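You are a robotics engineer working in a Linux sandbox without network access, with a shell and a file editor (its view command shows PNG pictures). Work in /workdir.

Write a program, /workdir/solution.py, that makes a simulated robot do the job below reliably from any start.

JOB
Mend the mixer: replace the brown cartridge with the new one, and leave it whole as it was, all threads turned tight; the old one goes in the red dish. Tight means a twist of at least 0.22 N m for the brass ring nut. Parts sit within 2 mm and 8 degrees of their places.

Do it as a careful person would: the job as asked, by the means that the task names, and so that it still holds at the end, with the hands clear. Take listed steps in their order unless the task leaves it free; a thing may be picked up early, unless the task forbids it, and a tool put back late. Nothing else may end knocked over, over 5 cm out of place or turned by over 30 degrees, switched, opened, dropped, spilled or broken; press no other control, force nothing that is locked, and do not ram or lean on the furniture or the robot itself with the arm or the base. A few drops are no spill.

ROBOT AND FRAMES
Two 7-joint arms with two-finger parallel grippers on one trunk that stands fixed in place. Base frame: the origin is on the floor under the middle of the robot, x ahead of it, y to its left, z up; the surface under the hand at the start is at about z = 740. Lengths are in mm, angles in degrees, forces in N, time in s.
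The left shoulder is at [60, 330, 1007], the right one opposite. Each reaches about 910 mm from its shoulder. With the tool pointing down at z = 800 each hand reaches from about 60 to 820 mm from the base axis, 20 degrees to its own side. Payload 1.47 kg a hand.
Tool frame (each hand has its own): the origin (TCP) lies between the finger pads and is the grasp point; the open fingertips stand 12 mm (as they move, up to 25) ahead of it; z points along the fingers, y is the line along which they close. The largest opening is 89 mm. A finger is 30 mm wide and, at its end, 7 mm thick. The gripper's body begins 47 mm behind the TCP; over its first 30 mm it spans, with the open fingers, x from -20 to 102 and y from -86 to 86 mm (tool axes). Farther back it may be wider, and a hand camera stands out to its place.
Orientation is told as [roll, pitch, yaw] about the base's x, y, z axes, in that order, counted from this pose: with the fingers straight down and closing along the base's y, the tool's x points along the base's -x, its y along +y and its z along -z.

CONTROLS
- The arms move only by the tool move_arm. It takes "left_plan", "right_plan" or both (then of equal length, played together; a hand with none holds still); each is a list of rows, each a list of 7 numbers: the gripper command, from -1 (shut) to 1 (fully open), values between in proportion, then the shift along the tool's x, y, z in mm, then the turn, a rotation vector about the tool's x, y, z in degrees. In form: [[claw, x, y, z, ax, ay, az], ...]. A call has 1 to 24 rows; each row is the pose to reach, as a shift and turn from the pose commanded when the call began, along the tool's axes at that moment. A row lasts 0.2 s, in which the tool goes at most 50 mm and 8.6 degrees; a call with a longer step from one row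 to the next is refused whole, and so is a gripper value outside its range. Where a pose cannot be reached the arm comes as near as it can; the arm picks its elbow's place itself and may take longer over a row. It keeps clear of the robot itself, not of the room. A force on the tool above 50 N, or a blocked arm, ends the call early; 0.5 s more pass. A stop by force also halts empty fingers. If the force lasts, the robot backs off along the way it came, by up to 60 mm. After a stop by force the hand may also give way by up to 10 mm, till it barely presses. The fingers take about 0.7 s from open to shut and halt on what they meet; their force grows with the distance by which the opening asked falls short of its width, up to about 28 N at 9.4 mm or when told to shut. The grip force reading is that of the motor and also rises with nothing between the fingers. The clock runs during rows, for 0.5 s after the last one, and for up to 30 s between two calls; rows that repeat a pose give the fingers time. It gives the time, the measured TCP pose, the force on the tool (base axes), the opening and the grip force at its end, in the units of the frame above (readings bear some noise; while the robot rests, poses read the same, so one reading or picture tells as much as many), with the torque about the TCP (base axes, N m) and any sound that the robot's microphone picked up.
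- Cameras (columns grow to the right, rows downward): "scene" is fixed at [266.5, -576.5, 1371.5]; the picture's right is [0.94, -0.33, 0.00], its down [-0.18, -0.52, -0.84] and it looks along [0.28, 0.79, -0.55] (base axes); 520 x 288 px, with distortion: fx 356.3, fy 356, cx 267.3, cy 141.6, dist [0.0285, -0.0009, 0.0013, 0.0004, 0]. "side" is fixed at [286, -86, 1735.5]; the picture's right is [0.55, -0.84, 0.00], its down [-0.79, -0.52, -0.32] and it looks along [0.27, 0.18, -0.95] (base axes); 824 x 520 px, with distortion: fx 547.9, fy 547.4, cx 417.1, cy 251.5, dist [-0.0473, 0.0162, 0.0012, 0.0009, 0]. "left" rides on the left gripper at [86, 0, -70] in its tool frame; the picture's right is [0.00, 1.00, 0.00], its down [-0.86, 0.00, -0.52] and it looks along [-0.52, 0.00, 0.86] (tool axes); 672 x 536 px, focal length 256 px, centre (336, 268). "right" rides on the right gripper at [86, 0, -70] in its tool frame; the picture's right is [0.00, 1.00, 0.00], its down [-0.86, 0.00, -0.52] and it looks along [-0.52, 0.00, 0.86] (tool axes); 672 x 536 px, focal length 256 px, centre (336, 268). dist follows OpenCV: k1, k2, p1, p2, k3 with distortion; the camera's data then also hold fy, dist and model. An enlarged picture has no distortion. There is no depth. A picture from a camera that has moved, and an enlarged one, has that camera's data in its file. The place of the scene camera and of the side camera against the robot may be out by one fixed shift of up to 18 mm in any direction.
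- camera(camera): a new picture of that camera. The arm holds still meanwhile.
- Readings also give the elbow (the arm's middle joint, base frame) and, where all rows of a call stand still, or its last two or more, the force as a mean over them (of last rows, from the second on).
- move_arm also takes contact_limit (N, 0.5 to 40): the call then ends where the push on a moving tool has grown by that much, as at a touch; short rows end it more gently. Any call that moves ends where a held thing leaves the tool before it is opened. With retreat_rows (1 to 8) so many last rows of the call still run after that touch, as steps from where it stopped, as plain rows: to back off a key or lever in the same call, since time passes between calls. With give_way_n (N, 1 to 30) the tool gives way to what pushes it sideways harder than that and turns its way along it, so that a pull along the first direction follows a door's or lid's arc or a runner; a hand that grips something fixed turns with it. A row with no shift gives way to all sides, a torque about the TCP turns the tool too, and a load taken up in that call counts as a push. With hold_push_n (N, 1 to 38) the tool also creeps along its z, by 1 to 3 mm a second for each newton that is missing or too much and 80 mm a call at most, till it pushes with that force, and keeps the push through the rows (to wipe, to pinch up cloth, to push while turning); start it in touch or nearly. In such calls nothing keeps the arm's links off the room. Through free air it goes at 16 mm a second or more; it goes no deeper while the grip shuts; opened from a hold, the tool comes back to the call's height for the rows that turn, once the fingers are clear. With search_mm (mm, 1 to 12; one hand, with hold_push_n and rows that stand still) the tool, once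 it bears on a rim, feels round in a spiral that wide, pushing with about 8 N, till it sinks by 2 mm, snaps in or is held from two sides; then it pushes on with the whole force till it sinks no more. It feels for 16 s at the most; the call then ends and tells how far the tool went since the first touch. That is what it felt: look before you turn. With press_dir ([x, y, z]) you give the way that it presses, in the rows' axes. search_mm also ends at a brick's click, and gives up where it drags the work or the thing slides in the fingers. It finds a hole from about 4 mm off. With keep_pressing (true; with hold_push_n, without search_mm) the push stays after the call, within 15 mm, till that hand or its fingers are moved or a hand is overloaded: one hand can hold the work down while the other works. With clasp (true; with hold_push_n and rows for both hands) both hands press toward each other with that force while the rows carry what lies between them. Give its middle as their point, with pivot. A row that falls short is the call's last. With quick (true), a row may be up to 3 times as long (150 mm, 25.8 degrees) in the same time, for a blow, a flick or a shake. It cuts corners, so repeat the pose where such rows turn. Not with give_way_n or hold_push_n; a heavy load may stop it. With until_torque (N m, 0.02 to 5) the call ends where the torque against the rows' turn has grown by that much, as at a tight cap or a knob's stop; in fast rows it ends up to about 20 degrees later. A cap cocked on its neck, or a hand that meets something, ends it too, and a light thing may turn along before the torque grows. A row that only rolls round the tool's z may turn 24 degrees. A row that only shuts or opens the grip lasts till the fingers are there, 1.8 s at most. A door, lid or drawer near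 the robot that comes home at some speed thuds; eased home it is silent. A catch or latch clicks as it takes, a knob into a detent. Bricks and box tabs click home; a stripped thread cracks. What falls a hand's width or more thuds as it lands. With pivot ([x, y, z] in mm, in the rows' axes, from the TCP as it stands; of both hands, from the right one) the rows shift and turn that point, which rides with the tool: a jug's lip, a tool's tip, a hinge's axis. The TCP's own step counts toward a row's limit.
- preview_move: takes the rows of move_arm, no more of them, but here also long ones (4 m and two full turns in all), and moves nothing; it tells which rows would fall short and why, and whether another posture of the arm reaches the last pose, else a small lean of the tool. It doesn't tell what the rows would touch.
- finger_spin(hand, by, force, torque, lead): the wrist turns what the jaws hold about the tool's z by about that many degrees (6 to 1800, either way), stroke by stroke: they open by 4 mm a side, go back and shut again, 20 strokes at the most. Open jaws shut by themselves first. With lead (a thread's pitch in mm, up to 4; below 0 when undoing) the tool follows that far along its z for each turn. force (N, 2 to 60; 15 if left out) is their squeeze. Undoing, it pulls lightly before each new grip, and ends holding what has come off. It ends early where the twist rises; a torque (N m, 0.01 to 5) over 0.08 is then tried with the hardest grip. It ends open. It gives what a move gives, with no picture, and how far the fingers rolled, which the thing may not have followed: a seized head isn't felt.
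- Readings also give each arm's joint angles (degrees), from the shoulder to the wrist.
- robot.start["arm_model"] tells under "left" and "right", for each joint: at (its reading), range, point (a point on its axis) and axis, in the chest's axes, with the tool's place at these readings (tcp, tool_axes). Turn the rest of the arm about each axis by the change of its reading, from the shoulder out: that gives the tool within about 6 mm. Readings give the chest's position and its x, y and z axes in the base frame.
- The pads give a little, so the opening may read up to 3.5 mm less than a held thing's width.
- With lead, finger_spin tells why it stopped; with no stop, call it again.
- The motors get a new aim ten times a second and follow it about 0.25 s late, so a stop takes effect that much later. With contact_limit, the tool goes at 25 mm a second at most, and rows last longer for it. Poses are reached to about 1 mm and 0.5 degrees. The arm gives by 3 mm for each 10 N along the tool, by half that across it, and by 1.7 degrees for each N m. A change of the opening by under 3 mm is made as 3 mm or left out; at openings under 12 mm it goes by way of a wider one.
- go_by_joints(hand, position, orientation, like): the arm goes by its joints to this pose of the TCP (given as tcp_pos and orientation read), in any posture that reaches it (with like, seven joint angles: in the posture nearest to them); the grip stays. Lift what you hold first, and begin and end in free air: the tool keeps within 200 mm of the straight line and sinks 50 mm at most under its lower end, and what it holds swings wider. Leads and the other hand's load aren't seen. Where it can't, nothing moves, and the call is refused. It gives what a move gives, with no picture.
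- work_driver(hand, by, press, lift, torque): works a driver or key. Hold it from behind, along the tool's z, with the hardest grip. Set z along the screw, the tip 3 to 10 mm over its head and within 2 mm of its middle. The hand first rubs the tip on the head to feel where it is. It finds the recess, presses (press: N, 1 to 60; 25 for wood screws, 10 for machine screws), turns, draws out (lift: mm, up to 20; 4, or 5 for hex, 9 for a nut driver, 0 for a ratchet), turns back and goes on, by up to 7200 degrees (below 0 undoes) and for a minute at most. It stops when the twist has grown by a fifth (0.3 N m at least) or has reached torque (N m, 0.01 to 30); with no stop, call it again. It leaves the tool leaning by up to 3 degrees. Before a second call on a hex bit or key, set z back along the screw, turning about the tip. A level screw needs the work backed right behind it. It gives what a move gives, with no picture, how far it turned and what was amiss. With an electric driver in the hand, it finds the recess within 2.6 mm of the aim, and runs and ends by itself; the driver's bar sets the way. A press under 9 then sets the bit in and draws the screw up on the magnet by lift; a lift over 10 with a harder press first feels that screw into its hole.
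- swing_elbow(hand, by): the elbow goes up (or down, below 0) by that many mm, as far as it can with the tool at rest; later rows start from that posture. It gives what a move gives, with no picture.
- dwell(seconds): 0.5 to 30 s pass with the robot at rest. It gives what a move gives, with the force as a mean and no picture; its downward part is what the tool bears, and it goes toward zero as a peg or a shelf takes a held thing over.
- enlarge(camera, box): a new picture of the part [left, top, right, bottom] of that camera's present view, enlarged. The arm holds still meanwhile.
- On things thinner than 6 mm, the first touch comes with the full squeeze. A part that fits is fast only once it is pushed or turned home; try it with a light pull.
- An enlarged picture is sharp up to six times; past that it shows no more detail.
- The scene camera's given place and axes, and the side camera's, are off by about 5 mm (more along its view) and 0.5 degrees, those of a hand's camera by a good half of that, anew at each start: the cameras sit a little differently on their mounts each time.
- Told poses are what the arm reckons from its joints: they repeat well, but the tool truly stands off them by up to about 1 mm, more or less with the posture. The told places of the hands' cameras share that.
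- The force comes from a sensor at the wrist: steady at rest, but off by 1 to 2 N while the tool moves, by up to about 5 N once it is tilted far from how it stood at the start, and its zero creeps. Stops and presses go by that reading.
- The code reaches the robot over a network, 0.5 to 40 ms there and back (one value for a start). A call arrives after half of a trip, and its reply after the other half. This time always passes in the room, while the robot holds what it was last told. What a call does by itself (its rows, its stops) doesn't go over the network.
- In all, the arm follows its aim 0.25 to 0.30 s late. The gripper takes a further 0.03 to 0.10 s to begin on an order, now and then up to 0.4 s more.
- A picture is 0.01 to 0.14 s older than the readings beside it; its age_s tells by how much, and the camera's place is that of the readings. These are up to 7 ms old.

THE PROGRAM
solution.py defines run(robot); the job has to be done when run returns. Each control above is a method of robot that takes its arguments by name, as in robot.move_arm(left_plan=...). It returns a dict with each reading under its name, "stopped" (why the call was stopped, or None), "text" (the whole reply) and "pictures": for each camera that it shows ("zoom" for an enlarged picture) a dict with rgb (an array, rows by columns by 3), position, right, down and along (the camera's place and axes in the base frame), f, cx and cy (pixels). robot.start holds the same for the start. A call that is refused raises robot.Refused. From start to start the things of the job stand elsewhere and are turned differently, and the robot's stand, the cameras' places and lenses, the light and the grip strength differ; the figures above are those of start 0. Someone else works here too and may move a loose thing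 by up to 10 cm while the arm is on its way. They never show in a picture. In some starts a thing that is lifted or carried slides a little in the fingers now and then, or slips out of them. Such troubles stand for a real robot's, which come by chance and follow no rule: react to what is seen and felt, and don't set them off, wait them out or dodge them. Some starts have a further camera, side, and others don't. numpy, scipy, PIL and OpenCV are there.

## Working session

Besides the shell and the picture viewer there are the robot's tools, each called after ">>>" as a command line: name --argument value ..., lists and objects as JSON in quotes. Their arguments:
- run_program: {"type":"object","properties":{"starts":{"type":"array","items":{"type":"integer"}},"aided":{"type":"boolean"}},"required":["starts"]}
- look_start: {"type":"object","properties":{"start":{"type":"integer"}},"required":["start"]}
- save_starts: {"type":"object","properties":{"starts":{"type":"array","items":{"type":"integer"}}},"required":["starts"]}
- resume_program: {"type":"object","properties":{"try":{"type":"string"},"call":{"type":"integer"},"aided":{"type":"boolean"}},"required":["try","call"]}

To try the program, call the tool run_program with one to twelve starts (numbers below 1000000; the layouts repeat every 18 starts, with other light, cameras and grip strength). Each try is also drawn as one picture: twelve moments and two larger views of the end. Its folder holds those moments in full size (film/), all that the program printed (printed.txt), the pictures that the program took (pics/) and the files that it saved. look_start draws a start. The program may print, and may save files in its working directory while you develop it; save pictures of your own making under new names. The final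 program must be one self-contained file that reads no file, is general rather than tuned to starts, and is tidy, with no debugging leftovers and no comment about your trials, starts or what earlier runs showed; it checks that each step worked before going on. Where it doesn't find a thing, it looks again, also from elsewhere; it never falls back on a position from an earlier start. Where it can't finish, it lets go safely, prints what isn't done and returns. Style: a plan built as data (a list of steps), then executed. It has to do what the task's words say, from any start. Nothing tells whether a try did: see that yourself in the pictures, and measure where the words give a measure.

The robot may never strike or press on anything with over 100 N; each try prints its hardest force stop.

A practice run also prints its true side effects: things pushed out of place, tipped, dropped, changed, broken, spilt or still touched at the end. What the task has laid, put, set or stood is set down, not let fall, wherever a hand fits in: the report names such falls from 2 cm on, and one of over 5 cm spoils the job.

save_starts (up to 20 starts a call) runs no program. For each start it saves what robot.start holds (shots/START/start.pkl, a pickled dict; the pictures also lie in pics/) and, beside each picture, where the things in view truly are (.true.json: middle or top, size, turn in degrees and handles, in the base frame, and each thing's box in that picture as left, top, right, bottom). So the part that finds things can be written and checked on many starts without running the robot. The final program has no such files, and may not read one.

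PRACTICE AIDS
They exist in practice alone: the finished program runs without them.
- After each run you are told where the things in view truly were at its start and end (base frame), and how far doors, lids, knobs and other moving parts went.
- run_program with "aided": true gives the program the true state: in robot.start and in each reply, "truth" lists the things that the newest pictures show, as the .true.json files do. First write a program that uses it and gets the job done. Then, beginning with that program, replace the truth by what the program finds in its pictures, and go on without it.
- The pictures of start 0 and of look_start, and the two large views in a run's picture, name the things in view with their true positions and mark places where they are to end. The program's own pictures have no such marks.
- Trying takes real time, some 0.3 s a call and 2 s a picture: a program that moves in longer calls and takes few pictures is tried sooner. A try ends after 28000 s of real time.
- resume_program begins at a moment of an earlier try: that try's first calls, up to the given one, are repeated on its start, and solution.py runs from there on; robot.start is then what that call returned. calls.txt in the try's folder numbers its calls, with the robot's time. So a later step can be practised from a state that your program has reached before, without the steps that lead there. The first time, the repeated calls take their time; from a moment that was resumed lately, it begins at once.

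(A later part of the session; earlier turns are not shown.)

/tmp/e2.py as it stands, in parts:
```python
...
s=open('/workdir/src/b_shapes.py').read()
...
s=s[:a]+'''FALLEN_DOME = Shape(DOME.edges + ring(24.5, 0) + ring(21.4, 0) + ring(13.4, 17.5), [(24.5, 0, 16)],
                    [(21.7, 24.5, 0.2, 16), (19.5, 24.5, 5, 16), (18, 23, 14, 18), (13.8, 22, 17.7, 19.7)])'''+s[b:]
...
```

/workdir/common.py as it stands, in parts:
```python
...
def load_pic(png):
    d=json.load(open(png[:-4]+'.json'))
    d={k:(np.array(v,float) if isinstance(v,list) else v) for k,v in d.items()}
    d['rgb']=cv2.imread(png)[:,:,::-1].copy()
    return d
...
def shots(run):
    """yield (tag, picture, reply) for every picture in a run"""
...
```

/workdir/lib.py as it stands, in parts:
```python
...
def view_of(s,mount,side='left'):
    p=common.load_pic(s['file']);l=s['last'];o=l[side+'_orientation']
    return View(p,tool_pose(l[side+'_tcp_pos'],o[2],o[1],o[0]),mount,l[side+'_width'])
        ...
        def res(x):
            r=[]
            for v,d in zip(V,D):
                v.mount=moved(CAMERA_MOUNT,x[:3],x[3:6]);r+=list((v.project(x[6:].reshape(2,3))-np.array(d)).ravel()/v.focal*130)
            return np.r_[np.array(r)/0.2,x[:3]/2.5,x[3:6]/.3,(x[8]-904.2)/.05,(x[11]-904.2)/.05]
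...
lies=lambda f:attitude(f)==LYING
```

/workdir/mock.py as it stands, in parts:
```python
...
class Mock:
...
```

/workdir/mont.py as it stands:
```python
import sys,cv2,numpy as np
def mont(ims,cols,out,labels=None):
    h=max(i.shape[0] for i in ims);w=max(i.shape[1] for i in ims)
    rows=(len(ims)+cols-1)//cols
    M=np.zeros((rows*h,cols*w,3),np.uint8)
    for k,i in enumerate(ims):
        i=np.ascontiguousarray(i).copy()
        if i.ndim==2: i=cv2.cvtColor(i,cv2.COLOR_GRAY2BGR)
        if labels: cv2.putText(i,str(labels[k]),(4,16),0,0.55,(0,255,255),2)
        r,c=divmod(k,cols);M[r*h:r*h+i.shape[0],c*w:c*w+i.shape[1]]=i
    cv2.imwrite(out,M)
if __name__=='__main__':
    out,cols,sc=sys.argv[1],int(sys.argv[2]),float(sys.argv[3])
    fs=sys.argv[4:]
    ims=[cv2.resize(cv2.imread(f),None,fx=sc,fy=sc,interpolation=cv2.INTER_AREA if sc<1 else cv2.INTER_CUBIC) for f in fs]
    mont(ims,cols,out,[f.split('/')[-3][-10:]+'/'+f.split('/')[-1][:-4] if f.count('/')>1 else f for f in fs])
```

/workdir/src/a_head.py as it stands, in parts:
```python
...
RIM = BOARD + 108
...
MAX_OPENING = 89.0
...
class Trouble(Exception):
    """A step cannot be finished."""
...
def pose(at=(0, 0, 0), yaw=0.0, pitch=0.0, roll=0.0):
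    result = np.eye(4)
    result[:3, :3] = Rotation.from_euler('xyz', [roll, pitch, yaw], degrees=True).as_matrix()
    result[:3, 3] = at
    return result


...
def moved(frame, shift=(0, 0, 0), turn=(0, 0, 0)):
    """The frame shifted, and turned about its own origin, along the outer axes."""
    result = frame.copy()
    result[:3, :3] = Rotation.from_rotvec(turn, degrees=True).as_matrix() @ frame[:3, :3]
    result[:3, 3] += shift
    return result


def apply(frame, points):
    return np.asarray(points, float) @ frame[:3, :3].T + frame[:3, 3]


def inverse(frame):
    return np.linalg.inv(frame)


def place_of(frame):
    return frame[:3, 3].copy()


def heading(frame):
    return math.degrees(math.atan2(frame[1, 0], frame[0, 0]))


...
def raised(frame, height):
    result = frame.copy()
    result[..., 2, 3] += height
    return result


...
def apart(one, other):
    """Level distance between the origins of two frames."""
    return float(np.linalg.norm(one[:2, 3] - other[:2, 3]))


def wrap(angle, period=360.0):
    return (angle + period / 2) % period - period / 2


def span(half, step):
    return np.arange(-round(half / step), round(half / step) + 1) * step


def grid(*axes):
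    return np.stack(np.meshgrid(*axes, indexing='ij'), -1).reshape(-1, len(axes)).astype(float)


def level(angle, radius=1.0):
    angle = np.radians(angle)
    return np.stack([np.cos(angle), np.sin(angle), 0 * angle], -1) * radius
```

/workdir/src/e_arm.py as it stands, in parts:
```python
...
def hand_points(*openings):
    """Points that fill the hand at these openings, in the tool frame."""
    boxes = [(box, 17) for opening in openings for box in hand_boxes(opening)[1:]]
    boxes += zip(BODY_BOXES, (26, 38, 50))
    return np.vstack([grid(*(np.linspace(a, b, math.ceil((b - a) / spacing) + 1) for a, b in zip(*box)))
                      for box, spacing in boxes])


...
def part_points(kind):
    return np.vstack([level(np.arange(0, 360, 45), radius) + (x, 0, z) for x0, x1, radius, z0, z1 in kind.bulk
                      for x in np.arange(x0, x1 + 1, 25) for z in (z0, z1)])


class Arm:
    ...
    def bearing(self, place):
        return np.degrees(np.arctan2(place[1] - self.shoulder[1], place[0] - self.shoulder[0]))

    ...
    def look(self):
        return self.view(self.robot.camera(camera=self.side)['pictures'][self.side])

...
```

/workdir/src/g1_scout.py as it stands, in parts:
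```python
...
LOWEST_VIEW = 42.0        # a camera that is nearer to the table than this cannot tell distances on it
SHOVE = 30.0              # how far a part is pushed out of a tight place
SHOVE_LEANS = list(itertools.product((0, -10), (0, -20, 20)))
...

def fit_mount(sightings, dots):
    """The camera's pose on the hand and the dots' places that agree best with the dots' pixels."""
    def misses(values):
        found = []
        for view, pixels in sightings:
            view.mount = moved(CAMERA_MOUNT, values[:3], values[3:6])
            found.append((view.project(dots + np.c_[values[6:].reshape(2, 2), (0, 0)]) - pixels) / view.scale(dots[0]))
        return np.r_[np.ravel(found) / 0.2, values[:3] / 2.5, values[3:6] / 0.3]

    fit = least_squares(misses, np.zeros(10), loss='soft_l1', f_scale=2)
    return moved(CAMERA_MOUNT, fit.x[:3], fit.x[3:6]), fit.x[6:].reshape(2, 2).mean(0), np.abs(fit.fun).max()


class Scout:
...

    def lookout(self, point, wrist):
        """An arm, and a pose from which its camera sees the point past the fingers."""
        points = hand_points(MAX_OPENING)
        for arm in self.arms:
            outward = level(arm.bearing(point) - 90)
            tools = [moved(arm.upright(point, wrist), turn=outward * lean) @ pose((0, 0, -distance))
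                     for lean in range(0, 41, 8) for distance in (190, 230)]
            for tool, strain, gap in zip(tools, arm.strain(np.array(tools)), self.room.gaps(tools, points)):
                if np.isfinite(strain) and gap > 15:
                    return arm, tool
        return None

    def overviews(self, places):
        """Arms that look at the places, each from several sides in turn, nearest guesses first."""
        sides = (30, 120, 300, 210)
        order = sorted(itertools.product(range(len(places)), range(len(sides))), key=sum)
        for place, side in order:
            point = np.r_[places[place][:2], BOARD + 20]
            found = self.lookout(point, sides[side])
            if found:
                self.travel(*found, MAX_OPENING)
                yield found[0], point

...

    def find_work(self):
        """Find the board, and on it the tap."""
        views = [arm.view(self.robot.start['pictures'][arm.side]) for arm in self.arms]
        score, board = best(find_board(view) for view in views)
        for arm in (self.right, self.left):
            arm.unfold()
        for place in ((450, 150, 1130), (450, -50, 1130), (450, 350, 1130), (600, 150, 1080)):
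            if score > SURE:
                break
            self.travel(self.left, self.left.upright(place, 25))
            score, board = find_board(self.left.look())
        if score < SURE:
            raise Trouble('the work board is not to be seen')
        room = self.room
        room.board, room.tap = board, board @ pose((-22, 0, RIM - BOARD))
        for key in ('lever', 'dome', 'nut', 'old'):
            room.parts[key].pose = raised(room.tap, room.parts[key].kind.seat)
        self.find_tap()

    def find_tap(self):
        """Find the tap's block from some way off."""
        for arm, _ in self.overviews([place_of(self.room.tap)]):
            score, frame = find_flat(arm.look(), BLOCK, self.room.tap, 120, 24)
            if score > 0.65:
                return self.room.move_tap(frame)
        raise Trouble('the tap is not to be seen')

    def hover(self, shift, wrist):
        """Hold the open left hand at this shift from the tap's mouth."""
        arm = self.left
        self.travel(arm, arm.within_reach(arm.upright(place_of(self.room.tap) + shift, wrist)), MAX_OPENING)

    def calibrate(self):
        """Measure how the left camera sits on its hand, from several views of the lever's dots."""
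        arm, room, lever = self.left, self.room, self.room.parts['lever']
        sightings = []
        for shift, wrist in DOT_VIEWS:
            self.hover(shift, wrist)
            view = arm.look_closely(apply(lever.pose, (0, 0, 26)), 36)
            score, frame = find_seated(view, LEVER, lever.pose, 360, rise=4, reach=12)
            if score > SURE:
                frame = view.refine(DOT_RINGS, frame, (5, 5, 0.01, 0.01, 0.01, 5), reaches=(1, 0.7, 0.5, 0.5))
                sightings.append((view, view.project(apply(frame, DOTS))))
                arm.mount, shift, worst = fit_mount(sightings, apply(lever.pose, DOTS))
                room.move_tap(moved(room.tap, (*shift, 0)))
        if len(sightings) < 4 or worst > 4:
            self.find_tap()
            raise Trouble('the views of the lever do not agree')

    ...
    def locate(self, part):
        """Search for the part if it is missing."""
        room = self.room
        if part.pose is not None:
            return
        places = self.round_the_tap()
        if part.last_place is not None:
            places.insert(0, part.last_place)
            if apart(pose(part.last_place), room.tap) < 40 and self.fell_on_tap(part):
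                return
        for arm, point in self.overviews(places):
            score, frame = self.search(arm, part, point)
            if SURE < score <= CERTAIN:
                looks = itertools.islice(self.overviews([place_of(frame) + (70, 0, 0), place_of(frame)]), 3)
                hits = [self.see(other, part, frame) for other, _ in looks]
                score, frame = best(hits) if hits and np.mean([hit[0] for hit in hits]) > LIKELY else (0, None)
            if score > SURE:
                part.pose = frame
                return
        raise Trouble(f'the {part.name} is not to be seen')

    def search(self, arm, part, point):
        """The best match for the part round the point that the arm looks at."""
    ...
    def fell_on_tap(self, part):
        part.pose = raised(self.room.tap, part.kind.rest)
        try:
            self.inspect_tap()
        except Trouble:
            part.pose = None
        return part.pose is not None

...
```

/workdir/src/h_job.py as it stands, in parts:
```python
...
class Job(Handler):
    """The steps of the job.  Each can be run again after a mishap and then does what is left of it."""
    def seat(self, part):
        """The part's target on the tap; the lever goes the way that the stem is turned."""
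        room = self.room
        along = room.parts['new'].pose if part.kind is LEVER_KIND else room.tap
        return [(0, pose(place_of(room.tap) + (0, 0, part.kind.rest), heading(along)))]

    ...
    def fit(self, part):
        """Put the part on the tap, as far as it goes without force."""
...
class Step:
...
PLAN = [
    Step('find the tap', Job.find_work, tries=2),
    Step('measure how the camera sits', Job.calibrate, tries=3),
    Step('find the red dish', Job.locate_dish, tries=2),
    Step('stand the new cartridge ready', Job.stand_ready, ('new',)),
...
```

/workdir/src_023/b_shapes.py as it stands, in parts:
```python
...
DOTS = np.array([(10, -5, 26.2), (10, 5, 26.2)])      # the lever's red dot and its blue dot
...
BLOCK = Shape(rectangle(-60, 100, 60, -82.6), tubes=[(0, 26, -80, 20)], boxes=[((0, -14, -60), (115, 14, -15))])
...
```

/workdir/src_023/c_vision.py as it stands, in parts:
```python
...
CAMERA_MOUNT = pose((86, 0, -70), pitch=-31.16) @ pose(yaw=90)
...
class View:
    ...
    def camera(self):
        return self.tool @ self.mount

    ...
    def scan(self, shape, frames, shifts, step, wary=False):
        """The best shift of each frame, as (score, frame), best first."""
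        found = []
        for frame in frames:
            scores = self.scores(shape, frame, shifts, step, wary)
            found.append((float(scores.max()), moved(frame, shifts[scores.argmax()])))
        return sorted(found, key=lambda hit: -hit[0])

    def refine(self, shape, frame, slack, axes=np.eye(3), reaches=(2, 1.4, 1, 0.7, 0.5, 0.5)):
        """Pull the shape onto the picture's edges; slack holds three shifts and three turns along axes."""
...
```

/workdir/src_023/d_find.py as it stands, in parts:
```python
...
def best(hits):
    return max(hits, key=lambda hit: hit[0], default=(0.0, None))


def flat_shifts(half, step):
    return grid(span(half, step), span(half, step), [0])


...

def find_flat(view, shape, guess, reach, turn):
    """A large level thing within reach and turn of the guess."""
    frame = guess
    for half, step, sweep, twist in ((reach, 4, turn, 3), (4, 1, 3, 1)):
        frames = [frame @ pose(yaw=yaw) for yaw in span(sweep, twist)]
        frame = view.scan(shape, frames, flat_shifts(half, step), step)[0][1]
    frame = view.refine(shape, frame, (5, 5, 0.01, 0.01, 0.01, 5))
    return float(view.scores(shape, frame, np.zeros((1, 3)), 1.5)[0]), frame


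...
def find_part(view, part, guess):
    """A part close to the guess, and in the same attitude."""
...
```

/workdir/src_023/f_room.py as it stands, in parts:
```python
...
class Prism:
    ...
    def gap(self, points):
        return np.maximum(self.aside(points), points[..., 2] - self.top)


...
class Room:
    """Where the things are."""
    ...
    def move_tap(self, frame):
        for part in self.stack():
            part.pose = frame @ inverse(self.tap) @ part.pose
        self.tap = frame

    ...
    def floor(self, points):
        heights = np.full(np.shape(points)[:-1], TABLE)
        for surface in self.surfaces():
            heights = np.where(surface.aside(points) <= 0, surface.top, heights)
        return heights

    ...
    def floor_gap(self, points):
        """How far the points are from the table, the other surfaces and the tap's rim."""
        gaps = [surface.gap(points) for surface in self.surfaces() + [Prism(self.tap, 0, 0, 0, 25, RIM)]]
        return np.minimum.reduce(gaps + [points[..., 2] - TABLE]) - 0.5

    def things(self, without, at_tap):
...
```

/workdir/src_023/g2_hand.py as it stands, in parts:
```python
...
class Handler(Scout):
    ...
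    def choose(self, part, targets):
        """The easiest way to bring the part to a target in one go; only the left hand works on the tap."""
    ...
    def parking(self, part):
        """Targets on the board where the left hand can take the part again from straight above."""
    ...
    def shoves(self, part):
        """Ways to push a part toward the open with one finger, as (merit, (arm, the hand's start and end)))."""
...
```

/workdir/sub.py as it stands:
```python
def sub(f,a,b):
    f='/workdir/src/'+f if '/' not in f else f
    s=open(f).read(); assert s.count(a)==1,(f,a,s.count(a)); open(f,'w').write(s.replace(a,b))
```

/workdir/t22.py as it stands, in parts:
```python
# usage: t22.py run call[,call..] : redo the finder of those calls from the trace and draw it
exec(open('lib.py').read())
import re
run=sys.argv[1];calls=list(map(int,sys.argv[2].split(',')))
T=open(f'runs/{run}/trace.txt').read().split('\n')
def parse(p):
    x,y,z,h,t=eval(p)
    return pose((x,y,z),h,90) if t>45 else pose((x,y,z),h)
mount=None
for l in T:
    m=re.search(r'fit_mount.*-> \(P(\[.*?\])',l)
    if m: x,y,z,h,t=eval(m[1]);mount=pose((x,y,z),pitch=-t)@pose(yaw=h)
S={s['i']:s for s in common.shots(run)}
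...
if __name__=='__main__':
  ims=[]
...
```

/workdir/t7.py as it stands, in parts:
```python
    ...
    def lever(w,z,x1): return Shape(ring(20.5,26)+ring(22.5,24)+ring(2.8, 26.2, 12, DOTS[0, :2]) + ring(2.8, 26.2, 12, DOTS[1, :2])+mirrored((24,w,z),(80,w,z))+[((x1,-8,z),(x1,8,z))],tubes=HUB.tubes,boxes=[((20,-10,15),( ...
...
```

```bash
cd /workdir && cat lib.py common.py | head -80; cat t30.py
```

```text
import glob as _g
for _f in sorted(_g.glob('/workdir/src/[a-h]*_*.py')): exec(compile(open(_f).read(),_f,'exec'))
import pickle,json,sys
from mont import mont
import common
np.set_printoptions(precision=2,suppress=True,linewidth=200)
CAL=pickle.load(open('/workdir/cal010.pkl','rb'))
def view_of(s,mount,side='left'):
    p=common.load_pic(s['file']);l=s['last'];o=l[side+'_orientation']
    return View(p,tool_pose(l[side+'_tcp_pos'],o[2],o[1],o[0]),mount,l[side+'_width'])
_M={}
def mount010(st):
    if st not in _M:
        import t_cal
        S=[s for s in common.shots(f'010_start{st}') if s['tag']=='cal']
        c=np.array(common.truth(st)['chrome dome cover']['centre']);D=[t_cal.dots(common.load_pic(s['file']),c)[0] for s in S]
        V=[view_of(s,CAMERA_MOUNT) for s in S]
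        def res(x):
            r=[]
            for v,d in zip(V,D):
                v.mount=moved(CAMERA_MOUNT,x[:3],x[3:6]);r+=list((v.project(x[6:].reshape(2,3))-np.array(d)).ravel()/v.focal*130)
            return np.r_[np.array(r)/0.2,x[:3]/2.5,x[3:6]/.3,(x[8]-904.2)/.05,(x[11]-904.2)/.05]
        x=least_squares(res,np.r_[np.zeros(6),c[0]-10,c[1]+6,904,c[0]-10,c[1]-6,904]).x
        _M[st]=moved(CAMERA_MOUNT,x[:3],x[3:6])
    return _M[st]
try: _M.update(pickle.load(open('/workdir/mounts.pkl','rb')))
except Exception: pass
def draw(v,items,scale=1):
    im=np.ascontiguousarray(v.rgb[:,:,::-1].astype(np.uint8))
    if scale!=1: im=cv2.resize(im,None,fx=scale,fy=scale,interpolation=cv2.INTER_CUBIC if scale>1 else cv2.INTER_AREA)
    for shape,frame in items:
        if frame is None: continue
        P,n=v.edge_points(shape,frame,max(.7,4/scale/v.scale(place_of(frame))));sh=v.shows(P)
        for (x,y),k in zip((v.project(P)+.5)*scale-.5,sh):
            if abs(x)<5000 and abs(y)<5000: cv2.circle(im,(int(x*16),int(y*16)),14,(0,255,0) if k else (255,0,255),-1,cv2.LINE_AA,4)
    return im
NAMES={'chrome mixer lever':('LEVER',13),'chrome dome cover':('DOME',10),'brass ring nut':('NUT',11.5),'brown cartridge':('CARTRIDGE',38),'new cartridge':('CARTRIDGE',38)}
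def truth_frame(t):
    n=t['name'];yaw=t['yaw']-90;c=np.array(t['centre'],float)
    if 'lever' in n: c=c-level(yaw,31.2)
    c[2]=t['foot_top_z'][0]
    return pose(c,yaw)
KINDS={'chrome mixer lever':LEVER_KIND,'chrome dome cover':DOME_KIND,'brass ring nut':NUT_KIND,'brown cartridge':CARTRIDGE_KIND,'new cartridge':CARTRIDGE_KIND}
lies=lambda f:attitude(f)==LYING
import pickle,json,glob,numpy as np,cv2
from base import *
def load_pic(png):
    d=json.load(open(png[:-4]+'.json'))
    d={k:(np.array(v,float) if isinstance(v,list) else v) for k,v in d.items()}
    d['rgb']=cv2.imread(png)[:,:,::-1].copy()
    return d
def start(i): return pickle.load(open(f'shots/{i}/start.pkl','rb'))
def truth(i):
    T={}
    for f in glob.glob(f'shots/{i}/pics/*.true.json'):
        for t in json.load(open(f))['things']:
            if 'centre' in t or t['name'] not in T: T[t['name']]=t
    return T

def shots(run):
    """yield (tag, picture, reply) for every picture in a run"""
    L=pickle.load(open(f'runs/{run}/log.pkl','rb'))
    files={}
    for f in sorted(glob.glob(f'runs/{run}/pics/*.json')):
        if f.endswith('.true.json'): continue
        d=json.load(open(f)); files.setdefault((f.split('_')[-1][:-5],tuple(d['position']),d['f'],d['cx'],d['cy'],d['age_s']),f[:-5]+'.png')
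    out=[];last=None
    for i,(n,kw,r) in enumerate(L):
        if 'left_tcp_pos' in r: last=r
        for c,p in r['pictures'].items():
            k=(c,tuple(np.round(p['position'],4).tolist()),p['f'],p['cx'],p['cy'],p['age_s'])
            if k in files: out.append(dict(i=i,cam=c,tag=kw.get('tag',''),file=files[k],rep=r,last=last))
    return out
def tmap(rep): return {t['name']:t for t in rep.get('truth',[]) if 'centre' in t}
# t30.py run calls [nodraw]: redo find_part for any attitude and draw
import sys
run,calls=sys.argv[1:3];flag=sys.argv[3:];sys.argv=['',run,calls]
exec(open("t22.py").read().split("if __name__")[0])
def parse(p):
    x,y,z,h,t=eval(p)
    return pose((x,y,z),h+180,180) if t>135 else pose((x,y,z),h,90) if t>45 else pose((x,y,z),h)
def items_at(c):
    for l in T:
        if l[:4].strip()==str(c):
            m=re.search(r'find_part\((.*?), P(\[.*?\])\)',l)
            if m: yield next(p for p in Room().parts.values() if p.name==m[1]),parse(m[2])
if __name__=='__main__':
  ims=[]
  for c in calls:
    v=getview(c);items=[]
    for part,g in items_at(c):
        sc,f=find_part(v,part,g);print(c,round(sc,2),place_of(f),axis_heading(f));items.append((part.kind.seen_as(f).shape,f))
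    ims.append(draw(v,[] if flag else items))
  mont(ims,min(len(ims),3 if len(ims)>4 else 2),'v/a.png',calls)
```

```bash
cd /workdir && cat > rv.py <<'EOF'
# helpers: views of a recorded run
exec(open('lib.py').read())
import re
class Run:
    def __init__(s,run):
        s.T=open(f'runs/{run}/trace.txt').read().split('\n');s.S={x['i']:x for x in common.shots(run)}
        s.mount=CAMERA_MOUNT
        for l in s.T:
            m=re.search(r'fit_mount.*-> \(P(\[.*?\])',l)
            if m: x,y,z,h,t=eval(m[1]);s.mount=pose((x,y,z),pitch=-t)@pose(yaw=h)
    def side(s,c):
        x=s.S[c];p=np.array(common.load_pic(x['file'])['position'])
        return min(('left','right'),key=lambda h:np.linalg.norm(p-x['last'][h+'_tcp_pos']))
    def view(s,c,mount=None):
        h=s.side(c);return view_of(s.S[c],mount if mount is not None else s.mount if h=='left' else CAMERA_MOUNT,h)
    def lines(s,pat):
        for l in s.T:
            m=re.search(pat,l)
            if m: yield int(l[:4]),m
def parse(p):
    x,y,z,h,t=eval(p)
    return pose((x,y,z),h+180,180) if t>135 else pose((x,y,z),h,90) if t>45 else pose((x,y,z),h)
PARTS={p.name:p for p in Room().parts.values()}
EOF
cat > t36.py <<'EOF'
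exec(open('rv.py').read())
for run in ('025_start67','025_start63','023_start58'):
    R=Run(run);k=0
    for c,m in R.lines(r'find_part\((new cartridge), P(\[.*?\])\) -> \((\S+), P(\[.*?\])'):
        if float(m[3])<0.55 or R.side(c)!='left': continue
        k+=1
        if k>4: break
        out=[]
        for d in (-12,-8,0,8,12):
            sc,f=find_part(R.view(c,R.mount@pose((0,0,d))),PARTS[m[1]],parse(m[2]));out.append('%.2f/%.1f'%(sc,apart(f,parse(m[4]))))
        print(run,c,'lying' if lies(parse(m[2])) else '',out)
EOF
python t36.py
```

```text
025_start67 64  ['0.63/1.7', '0.71/1.1', '0.83/0.2', '0.69/0.9', '0.54/1.4']
025_start67 67  ['0.44/1.1', '0.52/0.7', '0.75/0.1', '0.50/1.1', '0.37/1.3']
025_start67 70  ['0.37/1.5', '0.43/0.1', '0.78/0.1', '0.45/0.7', '0.35/1.2']
025_start67 80  ['0.43/1.2', '0.53/0.7', '0.76/0.1', '0.49/1.2', '0.40/1.5']
025_start63 24  ['0.58/1.6', '0.68/1.2', '0.79/0.5', '0.69/0.4', '0.53/1.0']
025_start63 27  ['0.47/1.4', '0.48/0.9', '0.74/0.3', '0.53/0.4', '0.46/1.0']
025_start63 29  ['0.49/1.5', '0.49/0.9', '0.74/0.3', '0.52/0.5', '0.44/1.2']
025_start63 31  ['0.45/1.0', '0.54/0.9', '0.76/0.3', '0.48/0.4', '0.38/0.5']
023_start58 24 lying ['0.73/1.0', '0.78/0.5', '0.79/0.6', '0.58/3.6', '0.57/4.7']
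023_start58 28 lying ['0.48/2.8', '0.57/1.7', '0.67/0.3', '0.35/1.8', '0.31/2.5']
023_start58 31 lying ['0.37/1.3', '0.48/0.3', '0.72/0.1', '0.39/1.8', '0.25/2.8']
023_start58 42 lying ['0.45/1.7', '0.49/2.0', '0.68/0.3', '0.39/1.1', '0.35/1.7']
```

```bash
cd /workdir && python - <<'EOF'
from sub import sub
sub('d_find.py', '''def find_flat(view, shape, guess, reach, turn):
    """A large level thing within reach and turn of the guess."""
    frame = guess
    for half, step, sweep, twist in ((reach, 4, turn, 3), (4, 1, 3, 1)):
        frames = [frame @ pose(yaw=yaw) for yaw in span(sweep, twist)]
        frame = view.scan(shape, frames, flat_shifts(half, step), step)[0][1]
    frame = view.refine(shape, frame, (5, 5, 0.01, 0.01, 0.01, 5))
''', '''def find_flat(view, shape, guess, reach, turn, rise=0):
    """A large level thing within reach, turn and rise of the guess."""
    frame = guess
    for half, step, sweep, twist, height in ((reach, 4, turn, 3, 0), (4 + rise / 2, 1, 3, 1, rise)):
        frames = [frame @ pose(yaw=yaw) for yaw in span(sweep, twist)]
        frame = view.scan(shape, frames, grid(span(half, step), span(half, step), span(height, 2)), step)[0][1]
    frame = view.refine(shape, frame, (5, 5, 0.01 + rise, 0.01, 0.01, 5))
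''')
EOF
cat > t37.py <<'EOF'
exec(open('rv.py').read())
import glob,time
E=[]
for d in sorted(glob.glob('runs/02[345]*')):
    R=Run(d[5:]);true=(inverse(CAMERA_MOUNT)@R.mount)[2,3];out=[]
    for c,m in list(R.lines(r'find_flat\(BLOCK, P(\[.*?\]), 120, 24'))[:4]:
        for err in (0,) if 'start67' in d else (0,12*(-1)**len(E)):
            M=CAMERA_MOUNT@pose((0,0,true+err if err else 0));v=R.view(c,M);t=time.time()
            sc,f=find_flat(v,BLOCK,parse(m[1]),120,24,16);est=(inverse(CAMERA_MOUNT)@M)[2,3]+(RIM-f[2,3])/v.camera[2,2];out.append('%.2f/%+.1f'%(sc,est-true))
        E.append(est-true)
    print(d[9:],'%.1f'%true,out,'%.1f s'%(time.time()-t))
print(np.mean(E),np.std(E))
EOF
python t37.py
```

```text
start41 -2.8 ['0.89/+0.1', '0.89/+0.1'] 3.3 s
start42 1.8 ['0.87/-0.1', '0.87/-0.2'] 3.6 s
start43 -2.2 ['0.88/+1.3', '0.88/+1.3'] 3.1 s
start44 -1.4 ['0.87/+0.9', '0.87/+1.0'] 3.4 s
start45 0.2 ['0.87/+1.1', '0.87/+1.1'] 2.8 s
start46 -2.0 ['0.88/-2.0', '0.88/-2.0'] 3.1 s
start47 -0.5 ['0.88/+1.0', '0.88/+1.0'] 3.1 s
start48 5.6 ['0.90/+1.3', '0.89/+1.3'] 3.1 s
start53 1.1 ['0.89/+0.5', '0.89/+0.5'] 2.6 s
start58 2.7 ['0.88/+1.1', '0.88/+1.1'] 2.9 s
start49 -0.5 ['0.90/-0.0', '0.90/-0.0'] 2.9 s
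start50 4.1 ['0.88/+0.4', '0.88/+0.4'] 2.7 s
start51 6.0 ['0.87/+1.0', '0.87/+1.0'] 3.0 s
start52 -0.8 ['0.88/+0.9', '0.88/+0.9'] 2.8 s
start54 0.2 ['0.89/-0.7', '0.89/-0.7'] 2.8 s
start55 3.9 ['0.89/-0.3', '0.89/-0.3'] 2.6 s
start56 -5.8 ['0.88/+0.7', '0.88/+0.7'] 2.5 s
start57 -2.1 ['0.88/-0.3', '0.88/-0.2'] 2.7 s
start59 4.6 ['0.88/+1.4', '0.88/+1.3'] 2.7 s
start60 -1.9 ['0.87/+0.6', '0.87/+0.6'] 3.7 s
start61 5.5 ['0.88/-1.2', '0.88/-1.1'] 2.9 s
start62 5.2 ['0.87/+1.4', '0.87/+1.4'] 3.4 s
start63 -0.1 ['0.88/+1.5', '0.88/+1.5'] 2.7 s
start64 1.5 ['0.85/+2.4', '0.85/+2.4'] 2.7 s
start65 0.7 ['0.86/+2.5', '0.86/+2.5'] 2.8 s
start66 -5.7 ['0.89/-0.1', '0.89/-0.1'] 3.2 s
start67 9.3 ['0.89/+2.7', '0.88/+2.4', '0.85/+2.6', '0.80/+2.3'] 3.5 s
start68 -0.8 ['0.88/+0.1', '0.88/+0.2'] 2.6 s
start69 -5.0 ['0.88/-2.5', '0.88/-2.5'] 3.0 s
start70 5.2 ['0.90/-0.8', '0.90/-0.7'] 3.1 s
start71 2.3 ['0.88/-0.1', '0.88/-0.2'] 3.6 s
start72 2.2 ['0.89/+0.4', '0.89/+0.3'] 3.5 s
start73 -1.5 ['0.87/+1.8', '0.87/+2.0'] 2.5 s
start77 2.4 ['0.89/-1.0', '0.89/-1.0'] 2.6 s
0.6366954850851211 1.2350301073662187
```

```bash
cd /workdir && python - <<'EOF'
from sub import sub
F='g1_scout.py'
sub(F, '''def fit_mount(sightings, dots):
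    """The camera's pose on the hand and the dots' places that agree best with the dots' pixels."""
''', '''def fit_mount(sightings, dots, mount):
    """The camera's pose on the hand, near mount, and the dots' shift that agree best with the dots' pixels."""
''')
sub(F, "view.mount = moved(CAMERA_MOUNT, values[:3], values[3:6])", "view.mount = moved(mount, values[:3], values[3:6])")
sub(F, "return moved(CAMERA_MOUNT, fit.x[:3]", "return moved(mount, fit.x[:3]")
sub(F, '''    def lookout(self, point, wrist):
        """An arm, and a pose from which its camera sees the point past the fingers."""
        points = hand_points(MAX_OPENING)
        for arm in self.arms:
''', '''    def lookout(self, point, wrist, arms):
        """An arm, and a pose from which its camera sees the point past the fingers."""
        points = hand_points(MAX_OPENING)
        for arm in arms:
''')
sub(F, "def overviews(self, places):", "def overviews(self, places, arms=None):")
sub(F, "found = self.lookout(point, sides[side])", "found = self.lookout(point, sides[side], arms or self.arms)")
sub(F, '''    def find_work(self):
        """Find the board, and on it the tap."""
''', '''    def find_work(self):
        """Find the board, which tells about where the tap is."""
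''')
sub(F, '''            room.parts[key].pose = raised(room.tap, room.parts[key].kind.seat)
        self.find_tap()

    def find_tap(self):
        """Find the tap's block from some way off."""
        for arm, _ in self.overviews([place_of(self.room.tap)]):
            score, frame = find_flat(arm.look(), BLOCK, self.room.tap, 120, 24)
            if score > 0.65:
                return self.room.move_tap(frame)
        raise Trouble('the tap is not to be seen')
''', '''            room.parts[key].pose = raised(room.tap, room.parts[key].kind.seat)

    def find_tap(self, arm, slack=0):
        """Find the tap's block from some way off; with slack, its size tells how far back the camera sits."""
        for _ in self.overviews([place_of(self.room.tap)], [arm]):
            view = arm.look()
            score, frame = find_flat(view, BLOCK, self.room.tap, 120, 24, slack)
            if score > 0.65:
                ahead = (RIM - frame[2, 3]) / view.camera[2, 2]
                arm.mount = arm.mount @ pose((0, 0, ahead))
                return self.room.move_tap(moved(frame, view.camera[:3, 2] * ahead))
        raise Trouble('the tap is not to be seen')

    def sight_tap(self):
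        """Find the tap with each camera; the job can do without the right one's sight of it."""
        with contextlib.suppress(Trouble):
            self.find_tap(self.right, MOUNT_SLACK)
        self.find_tap(self.left, MOUNT_SLACK)
''')
sub(F, "        sightings = []\n", "        sightings, mount = [], arm.mount\n")
sub(F, "fit_mount(sightings, apply(lever.pose, DOTS))", "fit_mount(sightings, apply(lever.pose, DOTS), mount)")
sub(F, '''            self.find_tap()
            raise Trouble('the views''', '''            arm.mount = mount
            self.find_tap(arm, MOUNT_SLACK)
            raise Trouble('the views''')
sub(F, '''                self.find_tap()
                continue''', '''                self.find_tap(arm)
                continue''')
sub(F, "SHOVE = 30.0 ", "MOUNT_SLACK = 16.0        # how far a hand camera may sit from its place, along its view\nSHOVE = 30.0 ")
sub(F, "if apart(pose(part.last_place), room.tap) < 40 and self.fell_on_tap(part):", "if part.last_place[2] > RIM - 45 and self.fell_on_tap(part):")
sub('h_job.py', """    Step('find the tap', Job.find_work, tries=2),
    Step('measure how the camera sits', Job.calibrate, tries=3),
""", """    Step('find the work board', Job.find_work, tries=2),
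    Step('find the tap', Job.sight_tap, tries=2),
    Step('measure how the left camera sits', Job.calibrate, tries=3),
""")
EOF
cat mock.py; cat fuzz2.py
```

```text
import os,sys,time
exec(open("lib.py").read())
G=globals()
class Refused(Exception): pass
class Mock:
    Refused=Refused
    def __init__(s,st,new=None,dish=None):
        s.start=dict(common.start(st));T=common.truth(st);ax=T['chrome dome cover']['centre']
        s.tap=pose((ax[0],ax[1],RIM),180);s.board=s.tap@pose((22,0,BOARD-RIM))
        s.dish=pose((ax[0]-52,ax[1]-212,BOARD),0) if dish is None else dish
        R=Room();s.P={p.name:raised(s.tap,p.kind.seat) for p in R.parts.values()};s.K={p.name:p.kind for p in R.parts.values()}
        t=T['new cartridge'];c=np.array(t['centre'],float)
        if t['tilt']>45:
            a={4:0,8:5,17:-19}[st];s.P['new cartridge']=pose(c-level(a,38),a,90)@pose(yaw=100);s.P['new cartridge'][2,3]=TABLE+17.5
        else: s.P['new cartridge']=truth_frame(t)
        if new is not None: s.P['new cartridge']=new
        s.room=R;R.tap,R.board,R.dish=s.tap,s.board,s.dish
        s.arm={k:Arm(s,k) for k in('left','right')};s.cmd={k:a.tool for k,a in s.arm.items()};s.w={k:89. for k in s.arm};s.held={k:None for k in s.arm}
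        s.wr={k:a.wrist for k,a in s.arm.items()};s.t=0;s.turned=0;s.notes=[];s.picks=0;s.push=0
    def rep(s,stopped=None,heard=None):
        r={'stopped':stopped,'t':s.t}
        if heard: r['heard']=heard
        for k in s.arm:
            r[k+'_tcp_pos']=place_of(s.cmd[k]).tolist();r[k+'_orientation']=tool_angles(s.cmd[k])[::-1].tolist();r[k+'_width']=s.w[k]
            r[k+'_ft_force']=[0,0,0];r[k+'_ft_torque']=[0,0,max(0,-s.turned)*.03*(s.held[k] is not None and 'nut' in s.held[k][0])];r[k+'_joint angles']=[0]*6+[s.wr[k]-176]
        return r
    def move_arm(s,left_plan=None,right_plan=None,contact_limit=None,until_torque=None):
        k='left' if left_plan else 'right';rows=left_plan or right_plan;assert len(rows)<=24
        base=prev=s.cmd[k];s.t+=.5
        for r in rows:
            ch=moved(np.eye(4),r[1:4],r[4:]);g=base@ch;tb=turn_between(prev,g);a=np.linalg.norm(tb)
            if np.linalg.norm(place_of(g)-place_of(prev))>50 or a>(24 if abs(tb@g[:3,2])>a*.999 else 8.6): raise Refused(f'step {place_of(g)-place_of(prev)} {a}')
            s.t+=.2;st,w,b=s.arm[k].posture(g)
            if st>648 or b<30: s.notes.append(f'reach {k} {place_of(g)} {st:.0f} {b:.0f}')
            s.wr[k]+=wrap(w-s.wr[k])
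            if not -2<s.wr[k]<358: s.notes.append(f'wrist {k} {s.wr[k]:.0f}')
            want=(r[0]+1)/2*89
            if s.held[k] and want>s.w[k]: s.held[k]=None
            if not s.held[k]:
                s.w[k]=want
                for n,F in s.P.items():
                    K=s.K[n]
                    if want<1 and np.linalg.norm(apply(F,(0,0,K.height*.42 if attitude(F) else K.tips))-apply(g,(0,0,24.5)))<(30 if attitude(F) else 19 if F[2,3]<790 else 9): s.held[k]=(n,inverse(g)@F);s.w[k]=2*K.radius if lies(F) and apply(inverse(F)@g,(0,0,24.5))[2]<30 else K.width;s.picks+='nut' not in n;break
            if s.held[k]:
                n,h=s.held[k];F=g@h;K=s.K[n];on=apart(F,s.tap)<4
                if 'nut' in n and on and F[2,3]<RIM+1.5:
                    s.turned=min(1080,s.turned+wrap(heading(g)-heading(prev)))
                    if s.turned<1080 and g[2,3]>prev[2,3]+2: return s.rep()
                    if until_torque and s.turned<-4: s.cmd[k]=g;s.P[n]=F;return s.rep('torque as much as was asked')
                fl=RIM+K.rest if on else s.room.floor(place_of(F))+K.resting(attitude(F))[2,3]
                if contact_limit and F[2,3]<fl and g[2,3]<prev[2,3]:
                    s.cmd[k]=raised(g,fl-F[2,3]);s.P[n]=s.cmd[k]@h;return s.rep('as much as was asked')
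                s.P[n]=F
            elif want<29 and g[2,3]<prev[2,3] and not contact_limit: return s.rep(heard='snap')
            s.cmd[k]=prev=g
        return s.rep()
    def go_by_joints(s,hand,position,orientation,like):
        s.cmd[hand]=tool_pose(position,*orientation[::-1]);s.wr[hand]=30;return s.rep()
    def camera(s,camera): return {'pictures':{camera:s.start['pictures'][camera]}}
    def enlarge(s,camera,box): return {'pictures':{'zoom':s.start['pictures'][camera]}}
M=None
def near(F,g,d=12,a=20): return np.linalg.norm(place_of(F)-place_of(g))<d
def find_board(v): return .9,M.board
def find_dish(v,b): return .9,M.dish
def find_flat(v,*a): return .9,M.tap
def find_seated(v,sh,g,*a,**k): return .9,g
def find_on_tap(v,p,tap): return (.9,tap) if p is None else (.9*near(M.P[p.name],p.pose),M.P[p.name])
def find_part(v,p,g):
    F=M.P[p.name];K=p.kind
    if attitude(F): F=(K.footing(F) if lies(F) else pose(place_of(K.footing(F)),heading(K.footing(g))))@K.resting(attitude(F))
    return .9*near(F,g)*(attitude(F)==attitude(g)),F
def find_in_hand(v,k,e): return .9,e
def candidates(v,p,how,around,room): return [M.P[p.name]] if np.abs(place_of(M.P[p.name])-around)[:2].max()<210 else []
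View.refine=lambda s,sh,f,*a,**k:f
exec(open('devlog.py').read())
SHOVED=[]
_shove=Job.shove
def shove(job,part):
    _,way=best(job.shoves(part));_shove(job,part)
    if part.pose is None and way:
        d=place_of(way[1][1]-way[1][0])*26/30;M.P[part.name]=moved(M.P[part.name],d);M.notes.insert(0,('shove',way[0].side,np.round(d[:2]).tolist()))
Job.shove=shove
def go(st,**k):
    global M
    M=Mock(st,**k);t0=time.time();os.chdir('/tmp')
    try: run(M)
    finally: os.chdir('/workdir')
    print(st,'t %.0f'%M.t,'cpu %.0f'%(time.time()-t0),'picks',M.picks,M.notes[:3],flush=True)
if __name__=='__main__':
    for st in map(int,sys.argv[1:]): go(st)
# rings tumbled to random places before they are fitted
exec(open('mock.py').read().split("if __name__")[0])
import io,contextlib
def tumble(job,part):
    R=job.room;K=part.kind;rng=RNG;last=place_of(part.pose);part.pose=None
    for _ in range(500):
        how=int(rng.integers(1,3));xy=place_of(R.tap)+level(rng.uniform(0,360),rng.uniform(50,170))
        f=pose(xy*(1,1,0),rng.uniform(0,360))@K.resting(how)
        fl=R.floor(apply(f,part_points(K)))
        if np.ptp(fl)>0: continue
        f[2,3]+=fl[0];P=apply(f,part_points(K))
        if min(t.gap(P).min() for t in R.things(part,False))>1: break
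    M.P[part.name]=f;part.last_place=place_of(R.tap)+(0,50,0)
    INFO.append((part.name,how,np.round(place_of(f)-place_of(R.tap))[:2].tolist(),round(axis_heading(f)) if how==1 else '',fl[0]))
PLAN.insert(7,Step('tumble',tumble,('dome',)))
def trial(seed):
    global M,RNG,INFO
    RNG=rng=np.random.default_rng(seed);st=int(rng.choice([0,1,2,3,5,6,7,9,10,11,12,13,14,15,16]));T=common.truth(st);INFO=[]
    PLAN[7].parts=(['dome','nut'][seed%2],)
    d=T.get('red dish');dish=pose((*(d.get('centre') or d['top'])[:2],BOARD),d['yaw']+90)
    M=Mock(st,dish=dish);os.makedirs(f'/tmp/fz{seed}',exist_ok=True);os.chdir(f'/tmp/fz{seed}');o=io.StringIO();t0=time.time()
    try:
        with contextlib.redirect_stdout(o): run(M)
    finally: os.chdir('/workdir')
    L=o.getvalue().strip().split('\n')
    print(seed,'st',st,np.round(M.tap[:2,3]),*INFO,'t %.0f cpu %.0f picks %d'%(M.t,time.time()-t0,M.picks),M.notes[:3],'OK' if L[-1].startswith('The mixer') else 'FAIL',set(L[:-1]) or '',flush=True)
for seed in eval(sys.argv[1]): trial(seed)
```

```bash
cd /workdir && cat > t38.py <<'EOF'
# where can a dropped, standing part be taken? static test of the first move
exec(open('mock.py').read().split("if __name__")[0])
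key=sys.argv[1];rng=np.random.default_rng(int(sys.argv[2]));res=[]
for k in range(int(sys.argv[3])):
    st=int(rng.choice([0,1,2,3,5,6,7,9,10,11,12,13,14,15,16]));M=Mock(st);job=Job(M);R=job.room;R.tap,R.board,R.dish=M.tap,M.board,M.dish
    for kk in ('dome','nut','new'): R.parts[kk].pose=raised(R.tap,R.parts[kk].kind.seat)
    part=R.parts[key];part.pose=None
    while True:
        f=pose((place_of(R.tap)+level(rng.uniform(0,360),rng.uniform(60,220)))*(1,1,0),rng.uniform(0,360))
        fl=R.floor(apply(f,level(np.arange(0,360,45),15)));f[2,3]=fl[0];P=apply(f,part_points(part.kind))
        if np.ptp(fl)==0 and min(t.gap(P).min() for t in R.things(part,False))>1 and R.floor_gap(P).min()>-1: break
    part.pose=f
    how='direct' if job.choose(part,job.seat(part)) else 'park' if job.choose(part,job.parking(part)) else 'shove' if best(job.shoves(part))[1] else 'FAIL'
    res.append(how)
    if how=='FAIL' or k==0 and 0: print(st,np.round(M.tap[:2,3]),np.round(place_of(f)-place_of(R.tap))[:2],f[2,3],'dist %.0f'%np.linalg.norm((place_of(f)-job.left.shoulder)[:2]),'handle vs bearing %.0f'%wrap(heading(f)-job.left.bearing(place_of(f))),flush=True)
import collections;print(collections.Counter(res))
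EOF
time python t38.py lever 0 80
```

```text
Traceback (most recent call last):
  File "/workdir/t38.py", line 13, in <module>
    how='direct' if job.choose(part,job.seat(part)) else 'park' if job.choose(part,job.parking(part)) else 'shove' if best(job.shoves(part))[1] else 'FAIL'
                    ~~~~~~~~~~^^^^^^^^^^^^^^^^^^^^^
  File "<string>", line 38, in call
  File "<string>", line 7, in _note
AttributeError: 'NoneType' object has no attribute 'log'

real	0m0.964s
user	0m0.924s
sys	0m0.123s
```

```bash
cd /workdir; ls; wc -l src/*; cat build.sh
```

```text
ax.pkl
base.py
build.sh
cal010.pkl
common.py
dev_tumble.py
devlog.py
fuzz.py
fuzz2.py
fuzz3.py
lib.py
mkresume.py
mock.py
mont.py
mounts.pkl
pics
runs
rv.py
shots
showlog.py
solution.py
src
src_016
src_023
start0
sub.py
summ.py
t1.py
t10.py
t11.py
t12.py
t13.py
t14.py
t15.py
t16.py
t17.py
t18.py
t19.py
t2.py
t20.py
t21.py
t22.py
t23.py
t24.py
t25.py
t26.py
t27.py
t28.py
t3.py
t30.py
t32.py
t33.py
t34.py
t35.py
t36.py
t37.py
t38.py
t4.py
t5.py
t6.py
t7.py
t8.py
t9.py
t_cal.py
v
  134 src/a_head.py
  161 src/b_shapes.py
  160 src/c_vision.py
  174 src/d_find.py
  206 src/e_arm.py
  127 src/f_room.py
  272 src/g1_scout.py
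  380 src/g2_hand.py
  206 src/h_job.py
 1820 total
#!/bin/sh
# build.sh [dev]
cat src/[a-h]*_*.py > solution.py
[ "$1" = dev ] && cat devlog.py >> solution.py
python -m pyflakes solution.py 2>/dev/null; wc -l solution.py
```

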